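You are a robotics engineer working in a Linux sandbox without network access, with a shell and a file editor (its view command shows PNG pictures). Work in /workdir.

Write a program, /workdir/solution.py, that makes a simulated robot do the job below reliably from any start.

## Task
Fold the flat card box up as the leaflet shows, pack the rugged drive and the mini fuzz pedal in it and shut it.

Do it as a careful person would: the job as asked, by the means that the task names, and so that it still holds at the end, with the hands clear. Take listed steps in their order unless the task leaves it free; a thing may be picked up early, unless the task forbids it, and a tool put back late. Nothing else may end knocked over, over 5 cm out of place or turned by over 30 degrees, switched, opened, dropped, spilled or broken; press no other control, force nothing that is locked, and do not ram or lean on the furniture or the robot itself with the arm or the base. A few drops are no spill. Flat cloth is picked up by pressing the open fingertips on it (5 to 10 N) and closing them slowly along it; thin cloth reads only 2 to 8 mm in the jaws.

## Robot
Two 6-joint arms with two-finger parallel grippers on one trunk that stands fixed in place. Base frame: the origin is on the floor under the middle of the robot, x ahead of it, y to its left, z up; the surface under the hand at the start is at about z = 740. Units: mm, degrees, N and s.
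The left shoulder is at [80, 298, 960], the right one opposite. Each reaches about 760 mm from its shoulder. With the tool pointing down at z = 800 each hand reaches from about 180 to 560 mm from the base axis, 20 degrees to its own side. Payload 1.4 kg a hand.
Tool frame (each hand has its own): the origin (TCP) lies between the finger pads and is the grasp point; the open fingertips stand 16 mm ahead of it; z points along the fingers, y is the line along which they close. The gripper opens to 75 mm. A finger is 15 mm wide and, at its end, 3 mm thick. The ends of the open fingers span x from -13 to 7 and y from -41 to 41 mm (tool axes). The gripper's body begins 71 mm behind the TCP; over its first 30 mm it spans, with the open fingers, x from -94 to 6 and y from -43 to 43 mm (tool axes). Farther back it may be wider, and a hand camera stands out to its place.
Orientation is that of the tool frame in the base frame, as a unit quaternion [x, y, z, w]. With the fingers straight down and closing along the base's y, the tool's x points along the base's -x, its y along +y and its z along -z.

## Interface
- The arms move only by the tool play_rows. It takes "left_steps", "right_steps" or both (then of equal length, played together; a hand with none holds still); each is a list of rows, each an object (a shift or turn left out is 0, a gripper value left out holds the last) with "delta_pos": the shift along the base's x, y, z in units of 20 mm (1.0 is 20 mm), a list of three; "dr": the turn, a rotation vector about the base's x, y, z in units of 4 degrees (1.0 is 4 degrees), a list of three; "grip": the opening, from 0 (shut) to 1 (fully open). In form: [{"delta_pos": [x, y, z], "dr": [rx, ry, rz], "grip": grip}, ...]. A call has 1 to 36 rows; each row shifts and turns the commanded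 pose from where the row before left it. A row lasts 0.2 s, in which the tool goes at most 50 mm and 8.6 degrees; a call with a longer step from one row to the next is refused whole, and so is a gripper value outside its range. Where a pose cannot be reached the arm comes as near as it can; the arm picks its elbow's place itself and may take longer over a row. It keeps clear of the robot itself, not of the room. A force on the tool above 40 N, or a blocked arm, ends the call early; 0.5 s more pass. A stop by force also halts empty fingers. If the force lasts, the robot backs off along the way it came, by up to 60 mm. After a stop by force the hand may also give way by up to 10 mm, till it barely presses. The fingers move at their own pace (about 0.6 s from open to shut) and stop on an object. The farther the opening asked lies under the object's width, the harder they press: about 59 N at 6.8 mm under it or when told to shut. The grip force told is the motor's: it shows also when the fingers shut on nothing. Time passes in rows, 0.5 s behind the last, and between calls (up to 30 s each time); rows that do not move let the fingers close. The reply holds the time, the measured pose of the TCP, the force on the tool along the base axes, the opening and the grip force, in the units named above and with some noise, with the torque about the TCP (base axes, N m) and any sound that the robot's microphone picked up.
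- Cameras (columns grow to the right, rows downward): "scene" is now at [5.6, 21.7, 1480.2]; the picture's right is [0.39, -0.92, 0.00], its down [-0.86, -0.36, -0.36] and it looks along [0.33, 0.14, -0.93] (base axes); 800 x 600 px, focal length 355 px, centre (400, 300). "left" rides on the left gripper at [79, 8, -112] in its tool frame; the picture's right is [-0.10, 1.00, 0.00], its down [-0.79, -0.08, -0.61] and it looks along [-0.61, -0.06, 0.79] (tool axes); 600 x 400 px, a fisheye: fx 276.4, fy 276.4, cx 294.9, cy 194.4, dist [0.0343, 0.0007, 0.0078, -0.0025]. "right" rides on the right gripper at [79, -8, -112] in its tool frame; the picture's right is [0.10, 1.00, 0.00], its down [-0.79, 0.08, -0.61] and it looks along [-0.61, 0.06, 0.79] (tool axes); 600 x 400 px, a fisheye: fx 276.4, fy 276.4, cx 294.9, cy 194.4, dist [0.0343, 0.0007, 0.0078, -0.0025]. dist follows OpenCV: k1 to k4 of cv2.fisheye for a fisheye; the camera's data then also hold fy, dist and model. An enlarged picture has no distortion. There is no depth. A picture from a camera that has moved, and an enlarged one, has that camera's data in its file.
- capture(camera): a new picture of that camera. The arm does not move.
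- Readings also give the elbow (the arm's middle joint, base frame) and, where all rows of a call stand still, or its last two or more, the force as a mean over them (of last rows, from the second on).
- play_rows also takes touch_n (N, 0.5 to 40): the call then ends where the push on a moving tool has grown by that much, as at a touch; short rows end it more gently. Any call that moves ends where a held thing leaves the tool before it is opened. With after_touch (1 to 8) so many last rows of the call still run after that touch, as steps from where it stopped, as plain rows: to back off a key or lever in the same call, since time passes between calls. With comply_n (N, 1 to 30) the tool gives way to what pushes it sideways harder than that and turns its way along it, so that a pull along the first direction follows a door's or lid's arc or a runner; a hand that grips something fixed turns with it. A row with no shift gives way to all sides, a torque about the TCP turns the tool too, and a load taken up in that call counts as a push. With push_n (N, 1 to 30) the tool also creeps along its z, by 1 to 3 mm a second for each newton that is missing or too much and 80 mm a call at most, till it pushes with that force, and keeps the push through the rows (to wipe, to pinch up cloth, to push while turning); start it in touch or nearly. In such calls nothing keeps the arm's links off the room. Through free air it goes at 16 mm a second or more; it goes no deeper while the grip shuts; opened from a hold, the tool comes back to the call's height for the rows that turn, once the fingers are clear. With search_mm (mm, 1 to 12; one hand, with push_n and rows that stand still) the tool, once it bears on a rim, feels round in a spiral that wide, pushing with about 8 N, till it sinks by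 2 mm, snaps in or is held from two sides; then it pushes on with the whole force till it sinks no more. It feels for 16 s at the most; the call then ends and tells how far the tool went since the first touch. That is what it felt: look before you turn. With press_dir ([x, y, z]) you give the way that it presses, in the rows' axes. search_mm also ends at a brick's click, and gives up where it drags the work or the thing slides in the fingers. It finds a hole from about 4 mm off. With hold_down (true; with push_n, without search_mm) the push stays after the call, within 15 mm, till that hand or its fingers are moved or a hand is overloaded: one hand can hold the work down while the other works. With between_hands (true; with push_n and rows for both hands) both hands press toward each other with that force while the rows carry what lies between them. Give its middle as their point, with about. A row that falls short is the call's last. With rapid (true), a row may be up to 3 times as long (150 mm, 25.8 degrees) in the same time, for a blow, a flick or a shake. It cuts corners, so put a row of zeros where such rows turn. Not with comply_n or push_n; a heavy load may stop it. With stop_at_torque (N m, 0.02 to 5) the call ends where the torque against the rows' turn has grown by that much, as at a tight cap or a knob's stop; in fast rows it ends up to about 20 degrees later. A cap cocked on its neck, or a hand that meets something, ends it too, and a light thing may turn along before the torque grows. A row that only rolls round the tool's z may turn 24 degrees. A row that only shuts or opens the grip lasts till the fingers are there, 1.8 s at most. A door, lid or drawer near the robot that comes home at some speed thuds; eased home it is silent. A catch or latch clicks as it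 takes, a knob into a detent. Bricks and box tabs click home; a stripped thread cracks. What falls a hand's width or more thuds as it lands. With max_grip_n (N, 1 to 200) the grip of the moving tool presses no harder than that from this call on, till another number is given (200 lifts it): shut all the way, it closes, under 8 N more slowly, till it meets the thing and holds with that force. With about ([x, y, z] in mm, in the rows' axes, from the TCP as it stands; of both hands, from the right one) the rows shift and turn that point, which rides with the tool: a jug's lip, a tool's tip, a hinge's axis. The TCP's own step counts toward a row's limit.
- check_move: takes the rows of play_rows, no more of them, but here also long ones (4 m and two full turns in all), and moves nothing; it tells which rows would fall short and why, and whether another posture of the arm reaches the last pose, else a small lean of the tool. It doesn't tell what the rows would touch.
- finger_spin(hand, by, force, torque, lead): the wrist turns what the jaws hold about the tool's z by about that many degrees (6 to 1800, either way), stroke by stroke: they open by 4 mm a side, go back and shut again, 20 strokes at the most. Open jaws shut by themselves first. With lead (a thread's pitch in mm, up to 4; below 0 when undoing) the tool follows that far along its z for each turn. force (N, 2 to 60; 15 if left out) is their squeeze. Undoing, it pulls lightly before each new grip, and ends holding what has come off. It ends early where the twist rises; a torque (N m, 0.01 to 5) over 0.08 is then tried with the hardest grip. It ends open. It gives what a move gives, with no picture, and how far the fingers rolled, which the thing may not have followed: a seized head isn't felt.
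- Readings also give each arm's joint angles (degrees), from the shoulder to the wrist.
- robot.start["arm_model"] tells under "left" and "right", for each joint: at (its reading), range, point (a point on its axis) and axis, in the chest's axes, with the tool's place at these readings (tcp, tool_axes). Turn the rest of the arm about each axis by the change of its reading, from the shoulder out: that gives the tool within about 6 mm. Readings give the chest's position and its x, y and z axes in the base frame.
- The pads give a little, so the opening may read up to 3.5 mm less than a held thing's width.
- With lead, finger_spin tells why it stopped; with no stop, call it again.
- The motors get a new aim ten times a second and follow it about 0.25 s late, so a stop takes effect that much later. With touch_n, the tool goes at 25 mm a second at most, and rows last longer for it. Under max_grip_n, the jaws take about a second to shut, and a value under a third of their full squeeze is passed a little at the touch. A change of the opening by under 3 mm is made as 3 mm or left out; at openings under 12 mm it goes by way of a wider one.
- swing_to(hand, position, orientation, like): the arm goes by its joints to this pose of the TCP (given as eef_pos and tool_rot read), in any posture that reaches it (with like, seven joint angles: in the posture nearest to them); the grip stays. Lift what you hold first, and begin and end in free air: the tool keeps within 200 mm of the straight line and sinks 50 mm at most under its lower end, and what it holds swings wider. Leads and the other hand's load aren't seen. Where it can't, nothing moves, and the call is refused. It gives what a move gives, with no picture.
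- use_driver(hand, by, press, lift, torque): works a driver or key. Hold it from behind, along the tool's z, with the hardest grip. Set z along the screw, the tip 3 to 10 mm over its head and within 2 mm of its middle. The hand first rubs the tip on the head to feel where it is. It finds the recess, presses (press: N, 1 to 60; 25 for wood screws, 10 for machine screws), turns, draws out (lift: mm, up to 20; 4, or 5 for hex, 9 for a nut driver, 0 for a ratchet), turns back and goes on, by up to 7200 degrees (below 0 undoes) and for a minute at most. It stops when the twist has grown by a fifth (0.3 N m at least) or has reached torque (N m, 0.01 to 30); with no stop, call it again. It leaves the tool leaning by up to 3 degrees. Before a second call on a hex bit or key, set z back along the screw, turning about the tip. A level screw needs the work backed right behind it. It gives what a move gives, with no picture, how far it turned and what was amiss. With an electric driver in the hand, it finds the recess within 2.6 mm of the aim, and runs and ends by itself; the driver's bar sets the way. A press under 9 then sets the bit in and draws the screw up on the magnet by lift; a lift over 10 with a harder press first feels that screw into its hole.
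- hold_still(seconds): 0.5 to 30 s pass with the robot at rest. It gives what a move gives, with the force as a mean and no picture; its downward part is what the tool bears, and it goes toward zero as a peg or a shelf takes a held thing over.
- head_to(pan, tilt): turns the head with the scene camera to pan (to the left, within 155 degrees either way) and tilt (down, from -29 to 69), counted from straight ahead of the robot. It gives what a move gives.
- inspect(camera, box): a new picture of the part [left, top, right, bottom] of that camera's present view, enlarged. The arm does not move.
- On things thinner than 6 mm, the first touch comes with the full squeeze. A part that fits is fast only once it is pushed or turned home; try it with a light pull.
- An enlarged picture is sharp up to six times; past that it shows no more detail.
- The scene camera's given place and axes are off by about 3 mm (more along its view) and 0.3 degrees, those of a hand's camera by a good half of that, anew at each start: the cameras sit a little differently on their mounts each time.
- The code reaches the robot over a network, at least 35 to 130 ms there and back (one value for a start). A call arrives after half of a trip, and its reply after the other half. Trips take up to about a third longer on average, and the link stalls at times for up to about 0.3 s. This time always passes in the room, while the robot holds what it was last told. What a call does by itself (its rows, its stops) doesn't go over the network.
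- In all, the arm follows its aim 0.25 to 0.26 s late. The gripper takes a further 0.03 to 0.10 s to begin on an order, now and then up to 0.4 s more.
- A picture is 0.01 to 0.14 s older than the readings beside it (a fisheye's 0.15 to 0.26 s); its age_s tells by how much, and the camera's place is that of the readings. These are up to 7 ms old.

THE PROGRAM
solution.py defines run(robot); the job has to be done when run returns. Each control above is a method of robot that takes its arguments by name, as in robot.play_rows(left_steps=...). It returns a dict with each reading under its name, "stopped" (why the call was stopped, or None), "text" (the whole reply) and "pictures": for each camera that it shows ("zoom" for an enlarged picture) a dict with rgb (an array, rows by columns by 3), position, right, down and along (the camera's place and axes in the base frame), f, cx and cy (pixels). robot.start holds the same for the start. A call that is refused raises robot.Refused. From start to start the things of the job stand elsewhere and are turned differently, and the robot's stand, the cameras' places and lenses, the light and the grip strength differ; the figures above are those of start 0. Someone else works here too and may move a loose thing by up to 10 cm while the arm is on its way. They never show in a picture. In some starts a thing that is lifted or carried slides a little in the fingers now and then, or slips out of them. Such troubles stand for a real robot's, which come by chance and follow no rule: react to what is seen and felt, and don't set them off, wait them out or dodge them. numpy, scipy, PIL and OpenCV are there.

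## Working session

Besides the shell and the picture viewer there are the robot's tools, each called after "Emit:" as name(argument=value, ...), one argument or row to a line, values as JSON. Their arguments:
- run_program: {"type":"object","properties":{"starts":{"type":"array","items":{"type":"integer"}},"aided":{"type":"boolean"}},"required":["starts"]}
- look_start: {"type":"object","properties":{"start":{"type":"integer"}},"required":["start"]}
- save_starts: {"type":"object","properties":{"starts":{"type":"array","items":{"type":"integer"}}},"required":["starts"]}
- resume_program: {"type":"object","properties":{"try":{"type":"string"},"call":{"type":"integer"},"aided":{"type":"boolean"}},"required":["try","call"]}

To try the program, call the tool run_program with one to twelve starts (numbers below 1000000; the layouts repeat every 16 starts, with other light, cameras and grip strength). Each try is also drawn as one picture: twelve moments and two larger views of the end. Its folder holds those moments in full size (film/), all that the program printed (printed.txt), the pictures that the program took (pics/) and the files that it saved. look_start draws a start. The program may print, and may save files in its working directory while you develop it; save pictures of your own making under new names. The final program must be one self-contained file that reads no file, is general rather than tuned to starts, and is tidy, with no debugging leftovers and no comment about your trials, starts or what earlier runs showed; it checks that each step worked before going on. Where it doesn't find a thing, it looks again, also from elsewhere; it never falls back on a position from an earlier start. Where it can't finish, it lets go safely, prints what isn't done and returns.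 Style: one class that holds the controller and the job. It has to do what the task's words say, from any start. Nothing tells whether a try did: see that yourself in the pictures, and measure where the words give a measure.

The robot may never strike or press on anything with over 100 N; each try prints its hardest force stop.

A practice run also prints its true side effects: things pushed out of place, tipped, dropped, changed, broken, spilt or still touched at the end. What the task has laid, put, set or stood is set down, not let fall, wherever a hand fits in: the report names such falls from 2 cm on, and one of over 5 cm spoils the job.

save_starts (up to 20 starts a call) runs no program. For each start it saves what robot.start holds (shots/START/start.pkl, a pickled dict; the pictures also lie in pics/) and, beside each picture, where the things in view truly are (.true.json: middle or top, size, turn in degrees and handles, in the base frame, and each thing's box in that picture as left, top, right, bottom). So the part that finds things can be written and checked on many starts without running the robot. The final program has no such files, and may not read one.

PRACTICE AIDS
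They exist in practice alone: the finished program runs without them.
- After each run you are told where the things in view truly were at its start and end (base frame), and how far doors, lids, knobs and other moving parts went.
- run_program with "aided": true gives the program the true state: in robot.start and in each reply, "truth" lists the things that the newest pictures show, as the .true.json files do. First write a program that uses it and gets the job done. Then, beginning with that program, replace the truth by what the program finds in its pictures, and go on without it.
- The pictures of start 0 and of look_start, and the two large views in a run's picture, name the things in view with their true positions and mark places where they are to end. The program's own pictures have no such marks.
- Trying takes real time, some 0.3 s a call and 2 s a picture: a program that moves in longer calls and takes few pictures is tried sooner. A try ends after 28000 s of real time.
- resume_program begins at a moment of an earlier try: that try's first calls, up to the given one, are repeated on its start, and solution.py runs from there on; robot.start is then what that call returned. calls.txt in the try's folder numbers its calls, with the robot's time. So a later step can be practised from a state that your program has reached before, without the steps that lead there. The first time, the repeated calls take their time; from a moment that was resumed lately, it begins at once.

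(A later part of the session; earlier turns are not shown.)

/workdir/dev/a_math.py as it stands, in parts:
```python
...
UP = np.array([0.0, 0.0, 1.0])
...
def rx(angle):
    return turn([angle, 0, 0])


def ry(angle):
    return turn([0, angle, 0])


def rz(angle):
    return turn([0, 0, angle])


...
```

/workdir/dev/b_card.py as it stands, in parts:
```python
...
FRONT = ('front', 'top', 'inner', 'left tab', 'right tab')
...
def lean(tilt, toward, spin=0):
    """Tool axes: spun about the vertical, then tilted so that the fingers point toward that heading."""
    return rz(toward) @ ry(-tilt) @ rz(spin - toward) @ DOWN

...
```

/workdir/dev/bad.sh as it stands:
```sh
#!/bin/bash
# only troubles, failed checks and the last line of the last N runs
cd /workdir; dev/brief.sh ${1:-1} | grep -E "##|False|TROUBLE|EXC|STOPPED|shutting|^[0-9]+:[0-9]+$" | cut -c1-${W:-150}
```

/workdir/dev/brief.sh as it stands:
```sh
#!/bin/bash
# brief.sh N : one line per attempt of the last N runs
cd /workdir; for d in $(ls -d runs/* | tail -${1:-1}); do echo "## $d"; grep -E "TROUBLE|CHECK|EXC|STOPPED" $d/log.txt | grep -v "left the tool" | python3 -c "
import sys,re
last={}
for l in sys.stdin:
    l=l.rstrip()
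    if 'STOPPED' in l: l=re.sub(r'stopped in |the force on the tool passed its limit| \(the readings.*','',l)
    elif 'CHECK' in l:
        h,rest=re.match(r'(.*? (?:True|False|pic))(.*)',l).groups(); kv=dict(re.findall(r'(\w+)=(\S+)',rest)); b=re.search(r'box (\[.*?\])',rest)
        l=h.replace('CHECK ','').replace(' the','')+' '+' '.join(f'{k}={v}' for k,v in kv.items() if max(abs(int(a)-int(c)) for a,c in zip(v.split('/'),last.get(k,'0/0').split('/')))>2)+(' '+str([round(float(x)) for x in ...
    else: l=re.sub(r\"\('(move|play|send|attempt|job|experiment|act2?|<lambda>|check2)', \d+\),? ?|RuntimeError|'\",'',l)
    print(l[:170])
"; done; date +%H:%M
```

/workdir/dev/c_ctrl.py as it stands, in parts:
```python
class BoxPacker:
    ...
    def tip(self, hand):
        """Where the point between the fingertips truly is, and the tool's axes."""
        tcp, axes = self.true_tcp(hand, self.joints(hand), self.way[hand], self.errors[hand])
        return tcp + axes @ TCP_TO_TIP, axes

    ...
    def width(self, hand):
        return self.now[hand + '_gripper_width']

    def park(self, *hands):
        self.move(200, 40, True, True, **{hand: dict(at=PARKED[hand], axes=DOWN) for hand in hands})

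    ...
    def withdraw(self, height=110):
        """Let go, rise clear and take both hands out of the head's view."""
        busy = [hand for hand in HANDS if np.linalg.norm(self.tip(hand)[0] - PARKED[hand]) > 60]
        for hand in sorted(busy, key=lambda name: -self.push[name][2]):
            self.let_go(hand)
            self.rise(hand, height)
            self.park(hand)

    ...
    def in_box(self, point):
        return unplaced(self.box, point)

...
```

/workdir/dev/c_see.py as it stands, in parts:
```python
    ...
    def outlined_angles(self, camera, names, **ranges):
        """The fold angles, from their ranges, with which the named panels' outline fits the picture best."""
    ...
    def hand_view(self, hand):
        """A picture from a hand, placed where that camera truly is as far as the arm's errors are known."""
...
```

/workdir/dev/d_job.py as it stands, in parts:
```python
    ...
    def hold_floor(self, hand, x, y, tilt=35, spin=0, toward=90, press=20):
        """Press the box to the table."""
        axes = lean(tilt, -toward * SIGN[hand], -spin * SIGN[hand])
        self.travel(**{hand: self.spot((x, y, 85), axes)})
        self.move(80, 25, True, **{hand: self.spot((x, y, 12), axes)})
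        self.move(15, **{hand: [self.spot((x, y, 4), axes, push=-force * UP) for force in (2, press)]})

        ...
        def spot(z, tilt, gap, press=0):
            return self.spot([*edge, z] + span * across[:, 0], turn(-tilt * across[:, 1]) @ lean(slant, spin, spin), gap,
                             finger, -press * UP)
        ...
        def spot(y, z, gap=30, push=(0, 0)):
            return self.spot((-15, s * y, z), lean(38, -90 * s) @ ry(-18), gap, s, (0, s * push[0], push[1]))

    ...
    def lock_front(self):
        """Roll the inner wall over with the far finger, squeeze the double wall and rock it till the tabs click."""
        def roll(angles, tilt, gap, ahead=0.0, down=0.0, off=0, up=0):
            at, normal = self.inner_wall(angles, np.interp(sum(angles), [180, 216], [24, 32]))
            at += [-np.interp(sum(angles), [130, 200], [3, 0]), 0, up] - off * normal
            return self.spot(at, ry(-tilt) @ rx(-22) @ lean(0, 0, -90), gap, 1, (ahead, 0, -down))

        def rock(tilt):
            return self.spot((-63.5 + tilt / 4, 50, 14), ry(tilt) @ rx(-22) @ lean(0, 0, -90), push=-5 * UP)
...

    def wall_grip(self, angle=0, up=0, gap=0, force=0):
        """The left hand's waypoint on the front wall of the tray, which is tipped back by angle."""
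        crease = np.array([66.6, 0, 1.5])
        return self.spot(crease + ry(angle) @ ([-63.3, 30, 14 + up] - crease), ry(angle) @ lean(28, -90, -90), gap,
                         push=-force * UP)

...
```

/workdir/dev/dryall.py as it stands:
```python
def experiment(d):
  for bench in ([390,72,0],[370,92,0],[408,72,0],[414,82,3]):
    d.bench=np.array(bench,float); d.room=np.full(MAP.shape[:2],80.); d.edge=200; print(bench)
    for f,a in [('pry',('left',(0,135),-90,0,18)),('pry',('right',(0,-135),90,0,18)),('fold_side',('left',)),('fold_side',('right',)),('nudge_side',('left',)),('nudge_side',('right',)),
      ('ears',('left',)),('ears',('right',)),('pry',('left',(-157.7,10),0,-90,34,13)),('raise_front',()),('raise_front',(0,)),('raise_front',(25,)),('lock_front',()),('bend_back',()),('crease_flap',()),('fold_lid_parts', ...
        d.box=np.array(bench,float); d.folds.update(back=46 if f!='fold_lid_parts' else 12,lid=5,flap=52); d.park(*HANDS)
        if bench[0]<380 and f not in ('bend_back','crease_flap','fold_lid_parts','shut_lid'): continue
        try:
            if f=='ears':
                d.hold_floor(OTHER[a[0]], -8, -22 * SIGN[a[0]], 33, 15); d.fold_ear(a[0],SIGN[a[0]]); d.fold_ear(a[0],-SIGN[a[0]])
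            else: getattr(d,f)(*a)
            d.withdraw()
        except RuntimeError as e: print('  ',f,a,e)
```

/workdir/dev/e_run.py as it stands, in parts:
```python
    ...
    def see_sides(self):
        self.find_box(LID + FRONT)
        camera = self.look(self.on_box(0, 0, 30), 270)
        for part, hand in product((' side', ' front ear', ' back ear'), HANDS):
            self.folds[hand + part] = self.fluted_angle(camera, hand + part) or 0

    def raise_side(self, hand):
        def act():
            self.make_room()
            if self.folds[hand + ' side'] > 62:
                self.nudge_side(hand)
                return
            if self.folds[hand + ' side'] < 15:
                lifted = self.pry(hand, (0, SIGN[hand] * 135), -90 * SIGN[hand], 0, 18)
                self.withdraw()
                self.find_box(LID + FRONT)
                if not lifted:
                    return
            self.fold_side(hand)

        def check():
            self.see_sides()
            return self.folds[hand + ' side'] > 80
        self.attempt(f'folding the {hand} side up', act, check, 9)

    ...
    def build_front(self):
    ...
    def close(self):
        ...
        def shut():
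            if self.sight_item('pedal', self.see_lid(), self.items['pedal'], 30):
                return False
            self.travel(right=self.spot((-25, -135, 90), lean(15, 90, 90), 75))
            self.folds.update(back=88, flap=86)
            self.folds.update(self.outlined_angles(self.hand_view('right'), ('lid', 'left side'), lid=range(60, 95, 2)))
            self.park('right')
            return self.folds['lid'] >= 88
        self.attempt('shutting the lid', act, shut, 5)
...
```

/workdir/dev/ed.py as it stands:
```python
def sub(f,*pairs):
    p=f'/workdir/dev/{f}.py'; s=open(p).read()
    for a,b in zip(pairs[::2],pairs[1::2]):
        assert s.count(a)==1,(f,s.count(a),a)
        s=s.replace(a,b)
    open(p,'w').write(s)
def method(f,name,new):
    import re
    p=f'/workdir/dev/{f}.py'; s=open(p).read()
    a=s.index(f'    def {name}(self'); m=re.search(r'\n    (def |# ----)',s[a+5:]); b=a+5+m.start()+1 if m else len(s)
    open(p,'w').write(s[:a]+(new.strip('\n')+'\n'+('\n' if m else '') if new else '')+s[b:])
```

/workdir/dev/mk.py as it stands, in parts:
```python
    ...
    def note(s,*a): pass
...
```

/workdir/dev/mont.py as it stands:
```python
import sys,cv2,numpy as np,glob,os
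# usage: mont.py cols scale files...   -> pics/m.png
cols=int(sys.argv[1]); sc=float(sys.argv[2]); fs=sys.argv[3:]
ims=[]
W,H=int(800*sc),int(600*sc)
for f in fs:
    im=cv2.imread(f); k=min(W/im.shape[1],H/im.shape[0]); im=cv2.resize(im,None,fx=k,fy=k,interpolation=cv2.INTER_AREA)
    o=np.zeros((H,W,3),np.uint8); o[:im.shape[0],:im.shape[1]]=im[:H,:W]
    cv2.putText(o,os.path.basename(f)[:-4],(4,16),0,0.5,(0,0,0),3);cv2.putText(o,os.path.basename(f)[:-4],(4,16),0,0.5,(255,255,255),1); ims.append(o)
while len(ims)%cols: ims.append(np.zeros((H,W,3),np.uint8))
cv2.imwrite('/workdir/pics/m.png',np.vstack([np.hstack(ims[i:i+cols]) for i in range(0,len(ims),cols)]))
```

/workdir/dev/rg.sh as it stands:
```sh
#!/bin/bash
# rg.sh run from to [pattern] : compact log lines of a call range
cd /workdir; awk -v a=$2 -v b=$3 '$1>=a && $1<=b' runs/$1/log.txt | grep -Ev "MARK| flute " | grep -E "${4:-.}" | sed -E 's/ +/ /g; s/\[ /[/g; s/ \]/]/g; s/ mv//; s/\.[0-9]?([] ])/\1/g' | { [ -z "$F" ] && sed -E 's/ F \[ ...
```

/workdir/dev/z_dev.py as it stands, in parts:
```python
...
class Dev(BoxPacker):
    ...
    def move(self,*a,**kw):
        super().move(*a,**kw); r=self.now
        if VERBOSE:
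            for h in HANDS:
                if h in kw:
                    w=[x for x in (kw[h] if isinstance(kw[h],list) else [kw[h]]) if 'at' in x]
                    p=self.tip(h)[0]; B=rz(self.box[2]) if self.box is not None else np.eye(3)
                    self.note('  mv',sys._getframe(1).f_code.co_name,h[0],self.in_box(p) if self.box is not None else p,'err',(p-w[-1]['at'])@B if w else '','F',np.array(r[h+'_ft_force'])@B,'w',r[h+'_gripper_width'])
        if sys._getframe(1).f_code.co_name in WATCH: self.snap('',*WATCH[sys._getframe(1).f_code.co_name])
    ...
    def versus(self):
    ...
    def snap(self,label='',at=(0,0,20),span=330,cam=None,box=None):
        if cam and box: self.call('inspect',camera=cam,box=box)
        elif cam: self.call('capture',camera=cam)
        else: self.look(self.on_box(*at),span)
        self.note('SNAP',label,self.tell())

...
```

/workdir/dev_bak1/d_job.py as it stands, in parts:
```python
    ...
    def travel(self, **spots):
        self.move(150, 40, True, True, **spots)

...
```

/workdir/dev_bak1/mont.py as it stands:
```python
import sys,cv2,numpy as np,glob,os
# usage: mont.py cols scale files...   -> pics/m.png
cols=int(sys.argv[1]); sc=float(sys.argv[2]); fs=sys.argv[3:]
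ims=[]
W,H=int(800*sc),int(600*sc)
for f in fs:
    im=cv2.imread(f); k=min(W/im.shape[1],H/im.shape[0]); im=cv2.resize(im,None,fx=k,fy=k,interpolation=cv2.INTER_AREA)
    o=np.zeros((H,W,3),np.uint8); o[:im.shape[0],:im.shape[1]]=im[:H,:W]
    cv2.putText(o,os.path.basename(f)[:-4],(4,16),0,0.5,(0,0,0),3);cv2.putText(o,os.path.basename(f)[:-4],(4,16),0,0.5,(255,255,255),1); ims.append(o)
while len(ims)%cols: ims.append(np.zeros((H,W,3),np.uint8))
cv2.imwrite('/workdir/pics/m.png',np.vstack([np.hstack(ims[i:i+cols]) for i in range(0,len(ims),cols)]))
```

```bash
cd /workdir && dev/bad.sh 7; grep -c AWAIT runs/119*/log.txt
```

```text
## runs/119_start18
67 making room for blank False  [429,98,7]
92 making room for blank False  [429,98,7]
213 folding right side up False  [400,70,1]
228 STOPPED row 2 (right hand):  at 40 N
416 bending back wall False B=0/4 [384,74,1]
618 shutting lid True lb=90/93 rb=90/94 T=84/85 I=95/95 B=87/88 L=93/94 fl=87/86 [387,77,4]
## runs/119_start19
67 making room for blank False  [488,228,5]
94 making room for blank False  [488,228,5]
111 making room for blank False  [408,110,2]
179 STOPPED row 2 (left hand):  at 40 N
574 shutting lid True lb=90/95 rb=90/94 T=89/85 I=90/95 B=87/88 L=93/92 fl=86/86 [371,97,2]
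## runs/119_start22
93 making room for blank False  [389,166,-13]
117 making room for blank False  [389,166,-13]
134 making room for blank False  [393,92,-4]
255 folding right side up False  [394,75,-1]
274 folding right side up False  [395,70,-1]
405 folding front wall up False T=4/0 [394,65,0]
664 shutting lid True rs=90/88 lb=91/95 rb=91/96 T=81/85 I=98/95 B=87/88 L=92/92 fl=87/86 rw=103/103 [380,87,6]
## runs/119_start24
24 EXC [(survey, 1490), (find_item, 849)] (the drive is not to be seen)
## runs/119_start26
69 making room for blank False  [510,243,-56]
80 making room for blank False  [510,243,-56]
108 making room for blank False  [510,243,-56]
132 making room for blank False  [410,86,-7]
403 TROUBLE [(lock_front, 1243)] (the inner wall slipped from under the finger)
411 locking front wall False ls=85/85 rs=83/84 lf=84/0 rf=84/0 rb=95/95 F=57/89 T=39/85 I=3/95 [413,79,-2]
421 TROUBLE [(lock_front, 1243)] (the inner wall slipped from under the finger)
429 locking front wall False rs=86/86 T=48/85 I=15/95 [413,78,-2]
462 STOPPED row 3 (left hand):  at 42 N
462 TROUBLE [(bend_back, 1272), (take_tray, 1261), (go, 546), ] (stopped in row 3 (left hand): the force on the tool passed its limit at 42 N (the rea
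467 bending back wall False rs=90/87 I=59/95 [418,76,-2]
473 STOPPED row 3 (left hand):  at 41 N
473 TROUBLE [(bend_back, 1272), (take_tray, 1261), (go, 546), ] (stopped in row 3 (left hand): the force on the tool passed its limit at 41 N (the rea
478 bending back wall False  [420,75,-2]
485 STOPPED row 3 (left hand):  at 44 N
485 TROUBLE [(bend_back, 1272), (take_tray, 1261), (go, 546), ] (stopped in row 3 (left hand): the force on the tool passed its limit at 44 N (the rea
490 bending back wall False  [425,73,-2]
490 EXC [(build_lid, 1621), ] (bending the back wall did not work)
## runs/119_start27
60 making room for blank False  [371,44,14]
82 making room for blank False  [371,44,14]
201 folding right side up False  [388,65,2]
387 locking front wall False lf=85/0 F=-0/89 T=0/85 I=63/95 [397,58,2]
414 locking front wall False T=54/85 [397,57,2]
442 locking front wall False  [397,56,2]
469 locking front wall False  [398,56,1]
497 locking front wall False  [397,55,1]
524 locking front wall False  [399,56,1]
524 EXC [(build_front, 1580), ] (locking the front wall did not work)
## runs/119_start30
59 making room for blank False  [381,85,-3]
294 folding front wall up False  [391,78,2]
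311 folding front wall up False  [390,78,2]
581 shutting lid True lb=90/94 rb=90/96 T=86/85 I=94/95 B=87/88 L=92/92 fl=87/86 [380,79,6]
13:49
runs/119_start18/log.txt:0
runs/119_start19/log.txt:0
runs/119_start22/log.txt:0
runs/119_start24/log.txt:0
runs/119_start26/log.txt:0
runs/119_start27/log.txt:0
runs/119_start30/log.txt:0
```

```bash
cd /workdir && cat > dev/lk.sh <<'E'
#!/bin/bash
# one line per lock_front try: x,z(width)
cd /workdir; for r in "$@"; do echo "## $r"; grep -E "mv lock_front|CHECK locking|click|TROUBLE.*lock_front|SNAP.*I=" runs/$r/log.txt | tr -d '[]' | awk '/ mv /{printf "%.0f,%.0f(%.0f) ",$5,$7,$NF; y=$6} /click/{n=gsub(/click/,""); printf "CLICK%d ",n} /TROUBLE/{printf "SLIP "} /CHECK/{printf "y=%.0f -> %s @%s err %s %s %s\n",y,$7,$1,$(NF-3),$(NF-2),$(NF-1)}'; done
E
chmod +x dev/lk.sh; dev/lk.sh 119_start{26,27,18,19,22,30}; dev/rg.sh 119_start26 440 462 "TEXT|box|CHECK|take_tray|go"
```

```text
## 119_start26
-98,69(0) -88,59(30) -80,49(54) -63,46(38) -62,46(38) -64,43(38) SLIP y=53 -> False @411 err 3.1 3.1 0.1
-99,68(0) -88,57(30) -79,47(54) -64,43(39) -63,43(36) -64,42(38) SLIP y=52 -> False @429 err 3.3 2.3 0.1
-99,67(0) -85,56(30) -82,46(54) -55,46(37) -51,38(37) -53,26(37) -55,16(37) -57,13(32) -58,11(23) -65,10(17) -65,10(8) -65,9(10) CLICK2 -66,9(14) -64,10(8) -58,12(40) y=56 -> True @456 err 2.8 2.6 0.4
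## 119_start27
-97,70(0) -83,60(30) -79,48(54) -57,45(37) -50,39(37) -50,26(37) -50,17(37) -53,13(31) -56,12(24) -58,12(22) -59,12(16) -59,12(17) -62,11(18) -66,11(17) -63,11(8) -57,15(40) y=52 -> False @387 err 1.7 -2.2 0.1
-97,68(0) -81,61(30) -81,45(54) -64,40(38) -56,34(37) -53,25(38) -53,13(38) -61,6(31) -59,7(26) -62,5(17) -65,5(9) -64,5(10) -66,6(14) -67,7(17) -64,6(8) -58,12(40) y=58 -> False @414 err 1.8 -2.4 -0.
-100,70(0) -82,60(30) -82,45(54) -63,38(38) -56,34(37) -53,26(38) -53,12(38) -58,6(32) -60,5(25) -62,3(17) -64,4(8) -65,4(10) -66,5(14) -67,7(17) -64,6(8) -59,9(40) y=59 -> False @442 err 1.8 -2.1 -0.2
-99,67(0) -82,59(30) -82,43(54) -64,38(38) -56,33(37) -53,26(37) -61,12(37) -64,6(32) -61,7(25) -62,4(17) -65,4(9) -65,5(10) -66,6(14) -67,6(17) -63,6(8) -58,12(40) y=56 -> False @469 err 1.6 -3. 0.4
-98,70(0) -81,59(30) -81,43(54) -62,39(38) -56,33(38) -53,23(38) -53,12(38) -56,6(32) -60,5(25) -63,3(17) -65,4(9) -66,4(10) -67,5(15) -68,7(17) -64,6(8) -59,11(40) y=57 -> False @497 err 1.2 -2.6 0.4
-98,70(0) -82,61(30) -81,45(54) -63,41(38) -56,34(37) -52,26(38) -59,14(38) -63,8(32) -61,8(25) -61,6(17) -63,6(9) -64,6(10) -65,6(14) -66,7(17) -62,7(8) -59,13(40) y=57 -> False @524 err 1.9 -2.5 0.
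## 119_start18
-97,67(0) -82,60(30) -77,47(54) -55,44(38) -49,38(38) -50,24(38) -52,16(38) -53,13(32) -55,10(25) -58,10(19) -62,9(9) -62,9(10) CLICK2 -64,9(14) -63,8(9) -60,10(39) y=56 -> True @403 err -0.6 -1.7 -0.3
## 119_start19
-98,70(0) -88,58(30) -82,46(54) -56,46(37) -49,40(37) -49,30(38) -50,19(38) -52,14(32) -55,13(24) -57,13(20) -62,13(9) -62,12(10) CLICK2 -63,12(14) -62,11(9) -64,12(40) y=53 -> True @390 err 1.1 3.6 1.
## 119_start22
-99,69(0) -86,58(30) -81,47(54) -53,47(40) -51,40(37) -52,28(37) -52,18(37) -54,14(32) -57,14(23) -59,14(20) -64,13(9) -64,13(10) CLICK2 -65,12(14) -64,13(8) -63,12(41) y=54 -> True @484 err 3.6 0.2 0.4
## 119_start30
-99,69(0) -84,59(30) -81,45(54) -58,43(37) -51,36(37) -50,22(37) -55,14(37) -57,9(32) -55,10(25) -58,9(20) -62,9(9) -62,9(10) CLICK2 -64,8(14) -63,8(8) -63,11(40) y=54 -> True @386 err -2.9 1.1 -0.4
447 TEXT ['heard: click, click']
450 let_go l [-58 55 11] err w 74.7
455 box [412 77 -1] 0.7
456 CHECK locking the front wall True ls=87/87 rs=86/87 lf=86/0 rf=86/0 lb=94/94 rb=94/95 F=58/89 T=56/85 I=62
458 go l [-64 30 54] err [-0 0 0] w 30.0
459 go l [-62 29 41] err [0 -0 27] w 30.0
460 go l [-62 29 40] err [0 -0 26] w 30.0
461 go l [-62 29 40] err [0 -0 26] w 30.0
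462 TROUBLE [('bend_back', 1272), ('take_tray', 1261), ('go', 546), ('move', 1709), ('move', 435), ('play', 16
```

```bash
cd /workdir; grep MARK runs/119_start27/log.txt | tail -8 | tr '\n' ' '; grep MARK runs/119_start26/log.txt | tail -9| tr '\n' ' '; F=1 dev/rg.sh 119_start26 444 451; F=1 dev/rg.sh 119_start27 401 408
```

```text
315 === MARK a10 t 545.2 360 === MARK a11 t 632.5 387 === MARK a12 t 690.0 414 === MARK a13 t 747.8 442 === MARK a14 t 807.3 469 === MARK a15 t 865.4 497 === MARK a16 t 925.1 524 === MARK end t 982.1 345 === MARK a11 t 592.2 393 === MARK a12 t 668.0 411 === MARK a13 t 706.2 429 === MARK a14 t 745.2 456 === MARK build_lid t 802.0 456 === MARK a15 t 802.0 467 === MARK a16 t 819.6 478 === MARK a17 t 837.1 490 === MARK end t 855.6 444 lock_front l [-65 58 10] err [-3 8 -3] F [2 0 4] w 16.6
445 lock_front l [-64 57 9] err [-3 7 -3] F [-8 4 11] w 8.5
446 lock_front l [-65 58 9] err [-3 8 -4] F [-9 2 6] w 10.4
447 TEXT ['heard: click, click']
447 lock_front l [-66 58 8] err [-6 8 -5] F [-8 2 5] w 14.4
448 lock_front l [-64 58 10] err [-0 8 -3] F [9 -1 2] w 8.5
449 lock_front l [-58 55 11] err F [7 -0 -2] w 40.3
450 let_go l [-58 55 11] err F [1 0 -0] w 74.7
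451 rise l [-56 55 109] err [2 -0 -0] F [-1 -0 -5] w 74.7
401 lock_front l [-62 61 4] err [-0 11 -9] F [6 -0 0] w 16.8
402 lock_front l [-64 60 4] err [-3 10 -7] F [-8 5 6] w 8.7
403 lock_front l [-64 61 4] err [-2 11 -9] F [-8 2 2] w 10.2
403 CLEAR [(8, 7, 7), (42, 7, 7)]
404 lock_front l [-65 61 5] err [-5 11 -8] F [-10 1 3] w 14.4
404 CLEAR [(1, 7, 7), (37, 7, 7)]
405 lock_front l [-66 61 6] err [-7 11 -7] F [-12 2 3] w 17.1
405 CLEAR [(4, 7, 7), (41, 7, 3)]
406 lock_front l [-63 62 5] err [-0 12 -8] F [10 -1 -1] w 8.4
407 lock_front l [-57 57 11] err F [6 -0 -3] w 39.6
408 let_go l [-57 58 11] err F [2 -1 -1] w 74.7
```

```bash
cd /workdir
python3 - <<'E'
exec(open('dev/ed.py').read())
s=open('dev/d_job.py').read()
a=s.index("        def rock(tilt):"); b=s.index("    def wall_grip")
s=s[:a]+'''        def rock(tilt, down, gap=0):
            return self.spot((-63.5 + tilt / 4, 50, 14), ry(tilt) @ rx(-22) @ lean(0, 0, -90), gap, push=-down * UP)

        def bear_on(point):
            """Make for a waypoint, trimming the push by how far off it the fingertip stays."""
            for _ in range(4):
                self.move(15, left=[dict(point, push=point['push'] + rz(self.box[2]) @ trim), dict(seconds=0.6)])
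                x, y, z = self.in_box(self.tip('left')[0]) - self.in_box(point['at'])
                trim[:] -= [0.12 * np.clip(x - 2, -7, 3), 0.08 * y, 0.25 * np.clip(z + 2, -8, 4)]
                if x > -2.5 and z < 6:
                    return
                if x < -11 or z > 14:
                    break
            raise RuntimeError('the inner wall slipped from under the finger')
        trim, self.clicks = np.zeros(3), 0
        self.hold_floor('right', 15, -30, 30, 55)
        self.travel(left=roll((51, 54, 10), 15, 0, off=12, up=45))
        self.move(50, 25, True, left=roll((51, 54, 10), 15, 0, off=12))
        self.move(15, left=[roll((62, 58, 12), 20, 30, 1.2, 1.2), dict(seconds=0.6)])
        for step in (((72, 66, 13), 28, 54, 1.6, 2.8), ((86, 68, 13), 28, 38, 3.5, 3.5), ((90, 78, 15), 18, 37, 3, 7),
                     ((90, 86, 25), 10, 38, 1.5, 9.5), ((90, 86, 40), 5, 38, 0, 10), ((90, 86, 55), 3, 32, 0, 9.5),
                     ((90, 86, 70), 0, 25, 0, 7), ((90, 86, 85), 0, 17, 0, 6)):
            bear_on(roll(*step))
        for back, ahead in (0, 13), (-6, 16), (-10, 18):
            self.move(10, 8, left=[rock(back, 2), dict(seconds=0.8)])
            if self.width('left') < 12:
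                self.move(10, 8, squeeze=15, left=[rock(ahead, 5), dict(seconds=2)])
            if self.clicks > 1:
                break
        self.move(30, left=[dict(gap=24), rock(5, 0, 40)])

'''+s[b:]
open('dev/d_job.py','w').write(s)
sub('e_run',"""            self.see_sides()
            return self.clicks > 0
""","""            self.see_sides()
            return self.side_angles(-75, FRONT, front=(50, 60, 89), top=(55, 85), inner=(5, 60, 95))['front'] > 80
""","""            self.travel(right=self.spot((-25, -135, 90), lean(15, 90, 90), 75))
            self.folds.update(back=88, flap=86)
            self.folds.update(self.outlined_angles(self.hand_view('right'), ('lid', 'left side'), lid=range(60, 95, 2)))
            self.park('right')
""","""            self.folds.update(back=88, flap=86)
            self.folds.update(self.side_angles(-25, ('lid', 'left side'), lid=range(60, 95, 2)))
""","""    def raise_side(self""","""    def side_angles(self, x, names, **ranges):
        \"\"\"Fold angles that show poorly from the head, as the right hand sees them from beside the box.\"\"\"
        self.travel(right=self.spot((x, -135, 90), lean(15, 90, 90), 75))
        angles = self.outlined_angles(self.hand_view('right'), names, **ranges)
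        self.note('side', angles)
        self.park('right')
        return angles

    def raise_side(self""")
E
cat > dev/e3.py <<'E'
TRIES=1
def experiment(d):
    mv=type(d).move
    def move(s,*a,**k):
        mv(s,*a,**k)
        if sys._getframe(1).f_code.co_name in('lock_front','bear_on'): s.snap(cam='right')
    type(d).move=move
    try: d.lock_front()
    except RuntimeError as e: d.note('TROUBLE',e)
    d.withdraw(); d.folds.update(front=89, top=85, inner=95); d.see_sides()
    d.side_angles(-75, FRONT, front=(50, 60, 89), top=(55, 85), inner=(5, 60, 95)); d.note('SNAP',d.versus())
E
NODRY=1 python3 dev/mk.py dev/e3.py 119_start27 a11
```

```text
resume call 360
```

Emit:
resume_program(
  try="119_start27",
  call=360,
  aided=true,
)

```text
start 27: the program ran to its end; ended at 699 s after 44 calls; force stops 1, the hardest at 40 N; side effects: none; picture: runs/120_start27/film.png
truly, at the start (base frame, mm): flat card box middle [370.0, 47.0, 741.0], turned -76.0 degrees; rugged drive middle [413.0, -160.0, 749.0], turned -11.0 degrees; flat card box inside top [371.0, 47.0, 743.0], turned -76.0 degrees; mini fuzz pedal middle [298.0, -165.0, 756.0], turned 147.0 degrees; flat card box left side middle [343.0, 157.0, 741.0], turned to 0.0 degrees (shut 90.0, open 0.0); flat card box front wall middle [284.0, 26.0, 741.0], turned to -0.0 degrees (shut 90.0, open 0.0); flat card box left front ear middle [255.0, 135.0, 741.0], turned to -0.0 degrees (shut 90.0, open 0.0); flat card box wall top middle [260.0, 20.0, 741.0], turned to -0.0 degrees (shut 90.0, open 0.0); flat card box inner wall middle [236.0, 14.0, 741.0], turned to 0.0 degrees (shut 90.0, open 0.0); flat card box back wall middle [455.0, 68.0, 741.0], turned to -0.0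 degrees (shut 90.0, open 0.0); flat card box left back ear middle [428.0, 177.0, 741.0], turned to 0.0 degrees (shut 90.0, open 0.0); flat card box right side middle [397.0, -63.0, 741.0], turned to 0.0 degrees (shut 90.0, open 0.0); flat card box right front ear middle [309.0, -84.0, 741.0], turned to -0.0 degrees (shut 90.0, open 0.0); duster middle [386.0, -344.0, 756.0], its own corners [[372.0, -228.0, 742.0], [313.0, -317.0, 741.0], [302.0, -437.0, 741.0], [453.0, -351.0, 741.0]], 29% lying open; flat card box right back ear middle [482.0, -42.0, 741.0], turned to 0.0 degrees (shut 90.0, open 0.0); dust brush middle [500.0, -255.0, 776.0], turned -90.0 degrees
truly, at the end (base frame, mm): flat card box middle [394.0, 60.0, 742.0], turned -88.0 degrees; rugged drive middle [461.0, -168.0, 749.0], turned -73.0 degrees; flat card box inside top [396.0, 60.0, 743.0], turned -88.0 degrees; mini fuzz pedal middle [298.0, -165.0, 756.0], turned 147.0 degrees; cleaner bottle cap middle [241.0, -420.0, 748.0], turned 90.0 degrees; folded teal t-shirt middle [365.0, 457.0, 771.0], turned -89.0 degrees; duster middle [386.0, -344.0, 756.0], its own corners [[372.0, -228.0, 742.0], [313.0, -317.0, 741.0], [302.0, -437.0, 741.0], [453.0, -351.0, 741.0]], 29% lying open; folded teal t-shirt middle [373.0, 462.0, 750.0], turned -91.0 degrees; head cleaner bottle middle [495.0, -435.0, 780.0], turned -90.0 degrees; swab tube middle [500.0, -315.0, 780.0], turned -90.0 degrees; dust brush middle [500.0, -255.0, 776.0], turned -90.0 degrees; flat card box left side middle [390.0, 152.0, 763.0], turned to 89.8 degrees (shut 90.0, open 0.0); flat card box left front ear middle [328.0, 122.0, 763.0], turned to 89.5 degrees (shut 90.0, open 0.0); caddy middle [364.0, -600.0, 766.0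], turned -90.0 degrees; splicing tape roll middle [550.0, -370.0, 746.0], turned -90.0 degrees; flat card box wall top middle [330.0, 58.0, 785.0], turned to 79.7 degrees (shut 90.0, open 0.0)
truly, parts that move: flat card box left side turns from 90 (shut) to 0 (open) degrees: 0 at the start, 0 to 150.9 on the way, 89.8 at the end; flat card box front wall turns from 90 (shut) to 0 (open) degrees: -0 at the start, -0.2 to 91.1 on the way, 89.4 at the end; flat card box left front ear turns from 90 (shut) to 0 (open) degrees: -0 at the start, -44.6 to 144.5 on the way, 89.5 at the end; flat card box wall top turns from 90 (shut) to 0 (open) degrees: -0 at the start, -0 to 98.6 on the way, 79.7 at the end; flat card box inner wall turns from 90 (shut) to 0 (open) degrees: 0 at the start, 0 to 110.8 on the way, 99.2 at the end; flat card box back wall turns from 90 (shut) to 0 (open) degrees: -0 at the start, -0.5 to 0.2 on the way, -0 at the end; flat card box left back ear turns from 90 (shut) to 0 (open) degrees: 0 at the start, -44.6 to 162.8 on the way, 94.1 at the end; flat card box right side turns from 90 (shut) to 0 (open) degrees: 0 at the start, 0 to 148.2 on the way, 88.7 at the end
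```

```bash
cd /workdir && W=170 dev/rg.sh 120_start27 364 741 | grep -v "park\|rise\|withdraw"
```

```text
364 move l [-97 50 113] err [-0 0 -0] w 0.0
365 move l [-97 50 70] err [-0 0 1] w 0.0
366 SNAP F=51 I=10 lb=94 lf=85 ls=87 rb=93 rf=84 rs=86 T=55 box=[395, 61, 741],2,t0
367 move l [-83 51 59] err [1 1 0] w 30.0
368 SNAP F=61 lf=86 rf=85 T=62
369 move l [-80 52 47] err [0 2 0] w 54.0
370 SNAP F=66 I=12 ls=86 rf=86 rs=85 T=73
371 move l [-57 52 44] err [1 2 -0] w 37.2
372 SNAP F=81 I=13 lf=88 rf=89 T=76
373 move l [-50 52 38] err [3 2 -2] w 36.9
374 SNAP F=91 I=17 lf=97 ls=88 rf=98 rs=88 T=79
375 move l [-49 53 26] err [1 3 -6] w 36.9
376 SNAP I=20 lf=93 ls=90 rf=93 rs=90 T=98
377 move l [-49 52 20] err [2 2 -5] w 37.2
378 SNAP I=30 lf=91 rf=91 T=99
379 move l [-52 51 16] err [2 1 -3] w 31.2
380 SNAP I=42 lf=90 ls=91 rf=90 rs=91
381 move l [-55 51 15] err [2 1 -1] w 24.3
382 SNAP F=90 I=54 T=98
383 move l [-58 52 14] err [3 2 1] w 20.7
384 SNAP F=89 I=62 ls=90 rs=90 T=95
385 move l [-61 52 14] err [2 2 0] w 14.4
386 SNAP F=90 I=94 rs=89 T=74
387 move l [-63 52 14] err [1 2 0] w 9.6
388 SNAP I=111 T=69 box=[394, 61, 743],2,t1
388 CLEAR [(0, 7, 7), (35, 7, 7)]
389 STOPPED stopped in row 2 (right hand): the force on the tool passed its limit at 40 N (the readings are from after the stop); the commanded pose is now the measured o
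390 TEXT ['heard: click, click']
390 move l [-66 51 14] err [-6 1 0] w 15.9
391 SNAP F=91 I=101 T=80 box=[394, 61, 741],2,t0
391 CLEAR [(-1, 7, 7), (31, 7, 7)]
392 move l [-70 53 12] err [-8 3 -1] w 39.9
393 SNAP F=89 I=99
394 move l [-64 52 12] err w 75.0
395 move l [-63 53 109] err [1 0 -0] w 75.0
396 move l [-133 330 219] err [-1 3 -0] w 75.0
397 move r [9 -37 103] err [-1 -2 -6] w 0.0
398 move r [-166 -432 212] err [-1 -1 -7] w 0.0
399 box [395 57 2] 1.0
401 move r [-75 -135 94] err [-0 -0 4] w 75.0
403 side {'front': 89, 'top': 85, 'inner': 5}
404 move r [-165 -431 217] err [-0 -0 -2] w 75.0
404 SNAP ls=90/90 rs=89/88 lf=90/0 rf=90/0 lb=94/94 rb=93/91 F=89/89 T=80/85 I=99/95 box [395 57 2] err [1 -2 0] t0
```

```bash
cd /workdir && python3 - <<'E'
exec(open('dev/ed.py').read())
sub('d_job',"""        self.hold_floor('right', 15, -30, 30, 55)
        self.travel(left=roll""","""        self.hold_floor('right', 22, -34, 30, 55, press=17)
        self.travel(left=roll""")
sub('z_dev',"""self.note('  mv',sys._getframe(1).f_code.co_name,h[0]""","""self.note('  mv',sys._getframe(1).f_code.co_name.replace('bear_on','lock_front'),h[0]""")
E
python3 dev/mk.py dev/dryall.py | grep -v "does not bend"
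cat > dev/e5.py <<'E'
def experiment(d):
    A=type(d).attempt
    type(d).attempt=lambda s,what,*a: None if 'front wall up' in what else A(s,what,*a)
    d.build_front()
E
NODRY=1 python3 dev/mk.py dev/e5.py 119_start27 a12
```

```text
[390, 72, 0]
[370, 92, 0]
[408, 72, 0]
[414, 82, 3]
DRY reach right ('fold_ear', 1160) [40. 74. 25. 78. 99. 36.] [454.  21. 795.]
DRY reach right ('rise', 571) [40. 67. 26. 82. 99. 36.] [450.  18. 850.]
resume call 387
```

Emit:
resume_program(
  try="119_start27",
  call=387,
  aided=true,
)

```text
start 27: the program ran to its end; ended at 753 s after 30 calls; force stops 0; side effects: none; picture: runs/121_start27/film.png
truly, at the start (base frame, mm): flat card box middle [370.0, 47.0, 741.0], turned -76.0 degrees; rugged drive middle [413.0, -160.0, 749.0], turned -11.0 degrees; flat card box inside top [371.0, 47.0, 743.0], turned -76.0 degrees; mini fuzz pedal middle [298.0, -165.0, 756.0], turned 147.0 degrees; flat card box left side middle [343.0, 157.0, 741.0], turned to 0.0 degrees (shut 90.0, open 0.0); flat card box front wall middle [284.0, 26.0, 741.0], turned to -0.0 degrees (shut 90.0, open 0.0); flat card box left front ear middle [255.0, 135.0, 741.0], turned to -0.0 degrees (shut 90.0, open 0.0); flat card box wall top middle [260.0, 20.0, 741.0], turned to -0.0 degrees (shut 90.0, open 0.0); flat card box inner wall middle [236.0, 14.0, 741.0], turned to 0.0 degrees (shut 90.0, open 0.0); flat card box back wall middle [455.0, 68.0, 741.0], turned to -0.0 degrees (shut 90.0, open 0.0); flat card box left back ear middle [428.0, 177.0, 741.0], turned to 0.0 degrees (shut 90.0, open 0.0); flat card box right side middle [397.0, -63.0, 741.0], turned to 0.0 degrees (shut 90.0, open 0.0); flat card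 box right front ear middle [309.0, -84.0, 741.0], turned to -0.0 degrees (shut 90.0, open 0.0); duster middle [386.0, -344.0, 756.0], its own corners [[372.0, -228.0, 742.0], [313.0, -317.0, 741.0], [302.0, -437.0, 741.0], [453.0, -351.0, 741.0]], 29% lying open; flat card box right back ear middle [482.0, -42.0, 741.0], turned to 0.0 degrees (shut 90.0, open 0.0); dust brush middle [500.0, -255.0, 776.0], turned -90.0 degrees
truly, at the end (base frame, mm): flat card box middle [395.0, 59.0, 742.0], turned -88.0 degrees; rugged drive middle [461.0, -168.0, 749.0], turned -73.0 degrees; flat card box inside top [397.0, 59.0, 743.0], turned -88.0 degrees; mini fuzz pedal middle [298.0, -165.0, 756.0], turned 147.0 degrees; cleaner bottle cap middle [241.0, -420.0, 748.0], turned 90.0 degrees; folded teal t-shirt middle [365.0, 457.0, 771.0], turned -89.0 degrees; duster middle [386.0, -344.0, 756.0], its own corners [[372.0, -228.0, 742.0], [313.0, -317.0, 741.0], [302.0, -437.0, 741.0], [453.0, -351.0, 741.0]], 29% lying open; folded teal t-shirt middle [373.0, 462.0, 750.0], turned -91.0 degrees; head cleaner bottle middle [495.0, -435.0, 780.0], turned -90.0 degrees; swab tube middle [500.0, -315.0, 780.0], turned -90.0 degrees; flat card box left front ear middle [330.0, 122.0, 764.0], turned to 89.5 degrees (shut 90.0, open 0.0); flat card box left side middle [392.0, 151.0, 763.0], turned to 88.6 degrees (shut 90.0, open 0.0); dust brush middle [500.0, -255.0, 776.0], turned -90.0 degrees; caddy middle [364.0, -600.0, 766.0], turned -90.0 degrees; splicing tape roll middle [550.0, -370.0, 746.0], turned -90.0 degrees; flat card box wall top middle [332.0, 57.0, 785.0], turned to 78.8 degrees (shut 90.0, open 0.0)
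truly, parts that move: flat card box left side turns from 90 (shut) to 0 (open) degrees: 0 at the start, 0 to 90.6 on the way, 88.6 at the end; flat card box front wall turns from 90 (shut) to 0 (open) degrees: -0 at the start, -0 to 90.8 on the way, 89.4 at the end; flat card box left front ear turns from 90 (shut) to 0 (open) degrees: -0 at the start, -0 to 96.9 on the way, 89.5 at the end; flat card box wall top turns from 90 (shut) to 0 (open) degrees: -0 at the start, -0 to 98.6 on the way, 78.8 at the end; flat card box inner wall turns from 90 (shut) to 0 (open) degrees: 0 at the start, 0 to 114.6 on the way, 100.1 at the end; flat card box back wall turns from 90 (shut) to 0 (open) degrees: -0 at the start, -0 to 0.3 on the way, -0 at the end; flat card box left back ear turns from 90 (shut) to 0 (open) degrees: 0 at the start, 0 to 94.1 on the way, 94 at the end; flat card box right side turns from 90 (shut) to 0 (open) degrees: 0 at the start, 0 to 90.6 on the way, 88.6 at the end
```

```bash
cd /workdir && NODRY=1 python3 dev/mk.py dev/e5.py 119_start26 a12
```

```text
resume call 393
```

Emit:
resume_program(
  try="119_start26",
  call=393,
  aided=true,
)

```text
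start 26: the program ran to its end; ended at 811 s after 69 calls; force stops 0; side effects: none; picture: runs/122_start26/film.png
truly, at the start (base frame, mm): flat card box middle [507.0, 239.0, 741.0], turned -146.0 degrees; rugged drive middle [594.0, -88.0, 749.0], turned -5.0 degrees; flat card box inside top [508.0, 238.0, 743.0], turned -146.0 degrees; mini fuzz pedal middle [470.0, -59.0, 756.0], turned -80.0 degrees; cleaner bottle cap middle [391.0, -320.0, 748.0], turned 90.0 degrees; flat card box right front ear middle [363.0, 251.0, 741.0], turned to -0.0 degrees (shut 90.0, open 0.0); caddy middle [514.0, -500.0, 766.0], turned -90.0 degrees; flat card box right side middle [413.0, 176.0, 741.0], turned to 0.0 degrees (shut 90.0, open 0.0); flat card box wall top middle [444.0, 333.0, 741.0], turned to 0.0 degrees (shut 90.0, open 0.0); flat card box inner wall middle [430.0, 353.0, 741.0], turned to 0.0 degrees (shut 90.0, open 0.0); flat card box front wall middle [458.0, 312.0, 741.0], turned to -0.0 degrees (shut 90.0, open 0.0); flat card box right back ear middle [463.0, 103.0, 741.0], turned to 0.0 degrees (shut 90.0, open 0.0); cracked roller middle [475.0, -700.0, 747.0], turned -90.0 degrees; duster middle [536.0, -244.0, 756.0], its own corners [[522.0, -128.0, 742.0], [463.0, -217.0, 741.0], [452.0, -337.0, 741.0], [604.0, -250.0, 741.0]], 29% lying open; head cleaner bottle middle [645.0, -335.0, 780.0], turned -90.0 degrees; flat card box back wall middle [557.0, 166.0, 741.0], turned to 0.0 degrees (shut 90.0, open 0.0)
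truly, at the end (base frame, mm): flat card box middle [416.0, 76.0, 741.0], turned -95.0 degrees; rugged drive middle [649.0, 402.0, 749.0], turned 80.0 degrees; flat card box inside top [418.0, 76.0, 743.0], turned -95.0 degrees; mini fuzz pedal middle [384.0, -210.0, 756.0], turned -75.0 degrees; cleaner bottle cap middle [391.0, -320.0, 748.0], turned 90.0 degrees; flat card box left front ear middle [356.0, 149.0, 766.0], turned to 83.4 degrees (shut 90.0, open 0.0); flat card box left side middle [424.0, 170.0, 763.0], turned to 83.3 degrees (shut 90.0, open 0.0); flat card box inner wall middle [329.0, 83.0, 805.0], turned to 1.3 degrees (shut 90.0, open 0.0); flat card box wall top middle [327.0, 83.0, 781.0], turned to 37.6 degrees (shut 90.0, open 0.0); flat card box front wall middle [338.0, 82.0, 760.0], turned to 56.8 degrees (shut 90.0, open 0.0); folded teal t-shirt middle [514.0, 557.0, 771.0], turned -89.0 degrees; duster middle [536.0, -244.0, 755.0], its own corners [[522.0, -128.0, 742.0], [463.0, -217.0, 741.0], [452.0, -337.0, 741.0], [604.0, -250.0, 741.0]], 29% lying open; flat card box left back ear middle [484.0, 141.0, 766.0], turned to 93.5 degrees (shut 90.0, open 0.0); folded teal t-shirt middle [523.0, 562.0, 750.0], turned -91.0 degrees; caddy middle [514.0, -500.0, 766.0], turned -90.0 degrees; flat card box right front ear middle [345.0, 15.0, 766.0], turned to 83.2 degrees (shut 90.0, open 0.0)
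truly, parts that move: flat card box right front ear turns from 90 (shut) to 0 (open) degrees: -0 at the start, -37 to 138.9 on the way, 83.2 at the end; flat card box right side turns from 90 (shut) to 0 (open) degrees: 0 at the start, -0.1 to 148.9 on the way, 83.3 at the end; flat card box wall top turns from 90 (shut) to 0 (open) degrees: 0 at the start, 0 to 65.7 on the way, 37.6 at the end; flat card box inner wall turns from 90 (shut) to 0 (open) degrees: 0 at the start, 0 to 11.3 on the way, 1.3 at the end; flat card box front wall turns from 90 (shut) to 0 (open) degrees: -0 at the start, -4.5 to 98.9 on the way, 56.8 at the end; flat card box right back ear turns from 90 (shut) to 0 (open) degrees: 0 at the start, -37 to 163.5 on the way, 94.5 at the end; flat card box back wall turns from 90 (shut) to 0 (open) degrees: 0 at the start, 0 to 0.2 on the way, 0 at the end; flat card box left front ear turns from 90 (shut) to 0 (open) degrees: -0 at the start, -32 to 144.5 on the way, 83.4 at the end
locking the front wall: the inner wall slipped from under the finger
locking the front wall: the inner wall slipped from under the finger
locking the front wall: the inner wall slipped from under the finger
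```

```bash
cd /workdir && dev/lk.sh 121_start27 122_start26; grep -hE "side \{|CLEAR|STOPP" runs/12[12]_*/log.txt | cut -c1-100; dev/rg.sh 119_start24 0 24 "item|box"; ls runs/119_start24/pics/*.png | tr '\n' ' '
```

```text
## 121_start27
-97,69(0) -81,61(30) -81,46(54) -63,40(37) -62,41(38) -59,42(38) -51,39(38) -51,28(38) -50,21(37) -52,18(32) -56,16(24) -60,15(17) -63,14(8) CLICK2 -64,14(14) -70,12(40) y=54 -> True @417 err 1.7 -2.8 0.1
## 122_start26
-98,68(0) -88,58(30) -80,48(54) -63,47(38) -62,45(38) -62,45(38) -61,45(38) SLIP y=53 -> False @416 err 2.6 2.9 0.5
-97,70(0) -86,58(30) -78,48(54) -63,45(39) -63,44(39) -62,44(39) -62,44(39) SLIP y=54 -> False @439 err 3.2 2.2 0.5
-98,69(0) -88,58(30) -79,49(54) -63,45(37) -63,45(37) -63,45(37) -62,44(37) SLIP y=54 -> True @462 err 3.4 2.8 0.7
416 side {'front': 89, 'top': 85, 'inner': 5}
415 side {'front': 50, 'top': 55, 'inner': 95}
438 side {'front': 50, 'top': 55, 'inner': 95}
461 side {'front': 89, 'top': 55, 'inner': 60}
6 item drive [293 -133 -76] 34 2.3
8 item drive [292 -133 -75] 34 2.0
11 item drive [298 -134 -90] 29 1.3
15 item drive [354 -249 18] 0 0.0
19 item drive [120 168 -9] 0 0.0
23 item drive [594 202 -14] 35 1.4
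24 EXC [('experiment', 1768), ('job', 1740), ('survey', 1490), ('find_item', 849)] RuntimeError('the drive is 
runs/119_start24/pics/000_left.png runs/119_start24/pics/000_right.png runs/119_start24/pics/000_scene.png runs/119_start24/pics/003_scene.png runs/119_start24/pics/004_zoom.png runs/119_start24/pics/005_scene.png runs/119_start24/pics/006_zoom.png runs/119_start24/pics/007_scene.png runs/119_start24/pics/008_zoom.png runs/119_start24/pics/011_right.png runs/119_start24/pics/016_right.png runs/119_start24/pics/021_left.png runs/119_start24/pics/026_left.png 
```

```bash
cd /workdir; grep -h "SNAP" runs/122_start26/log.txt | cut -c1-160; ls runs/122_start26/pics/*.png | tr '\n' ' '; z=($(ls runs/122_start26/pics/*zoom.png)); r=($(ls runs/122_start26/pics/*right.png)); q=($(ls runs/121_start27/pics/*right.png)); python3 dev/mont.py 2 0.75 ${z[1]} ${r[-1]} ${q[-1]} runs/119_start24/pics/005_scene.png
```

```text
405 SNAP trouble F=93 I=8 lb=94 lf=107 ls=81 rb=95 rf=107 rs=81 T=62 box=[410, 77, 741],-2,t0
428 SNAP trouble F=92 I=10 lf=105 ls=83 rb=94 rf=105 rs=83 T=65 box=[413, 77, 741],-3,t0
451 SNAP trouble I=9 lf=103 rf=103 box=[415, 77, 741],-4,t0
runs/122_start26/pics/443_zoom.png runs/122_start26/pics/455_zoom.png runs/122_start26/pics/462_zoom.png runs/122_start26/pics/463_zoom.png runs/122_start26/pics/466_right.png runs/122_start26/pics/480_zoom.png runs/122_start26/pics/486_zoom.png runs/122_start26/pics/487_zoom.png runs/122_start26/pics/490_right.png runs/122_start26/pics/504_zoom.png runs/122_start26/pics/510_zoom.png runs/122_start26/pics/511_zoom.png runs/122_start26/pics/514_right.png 
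```

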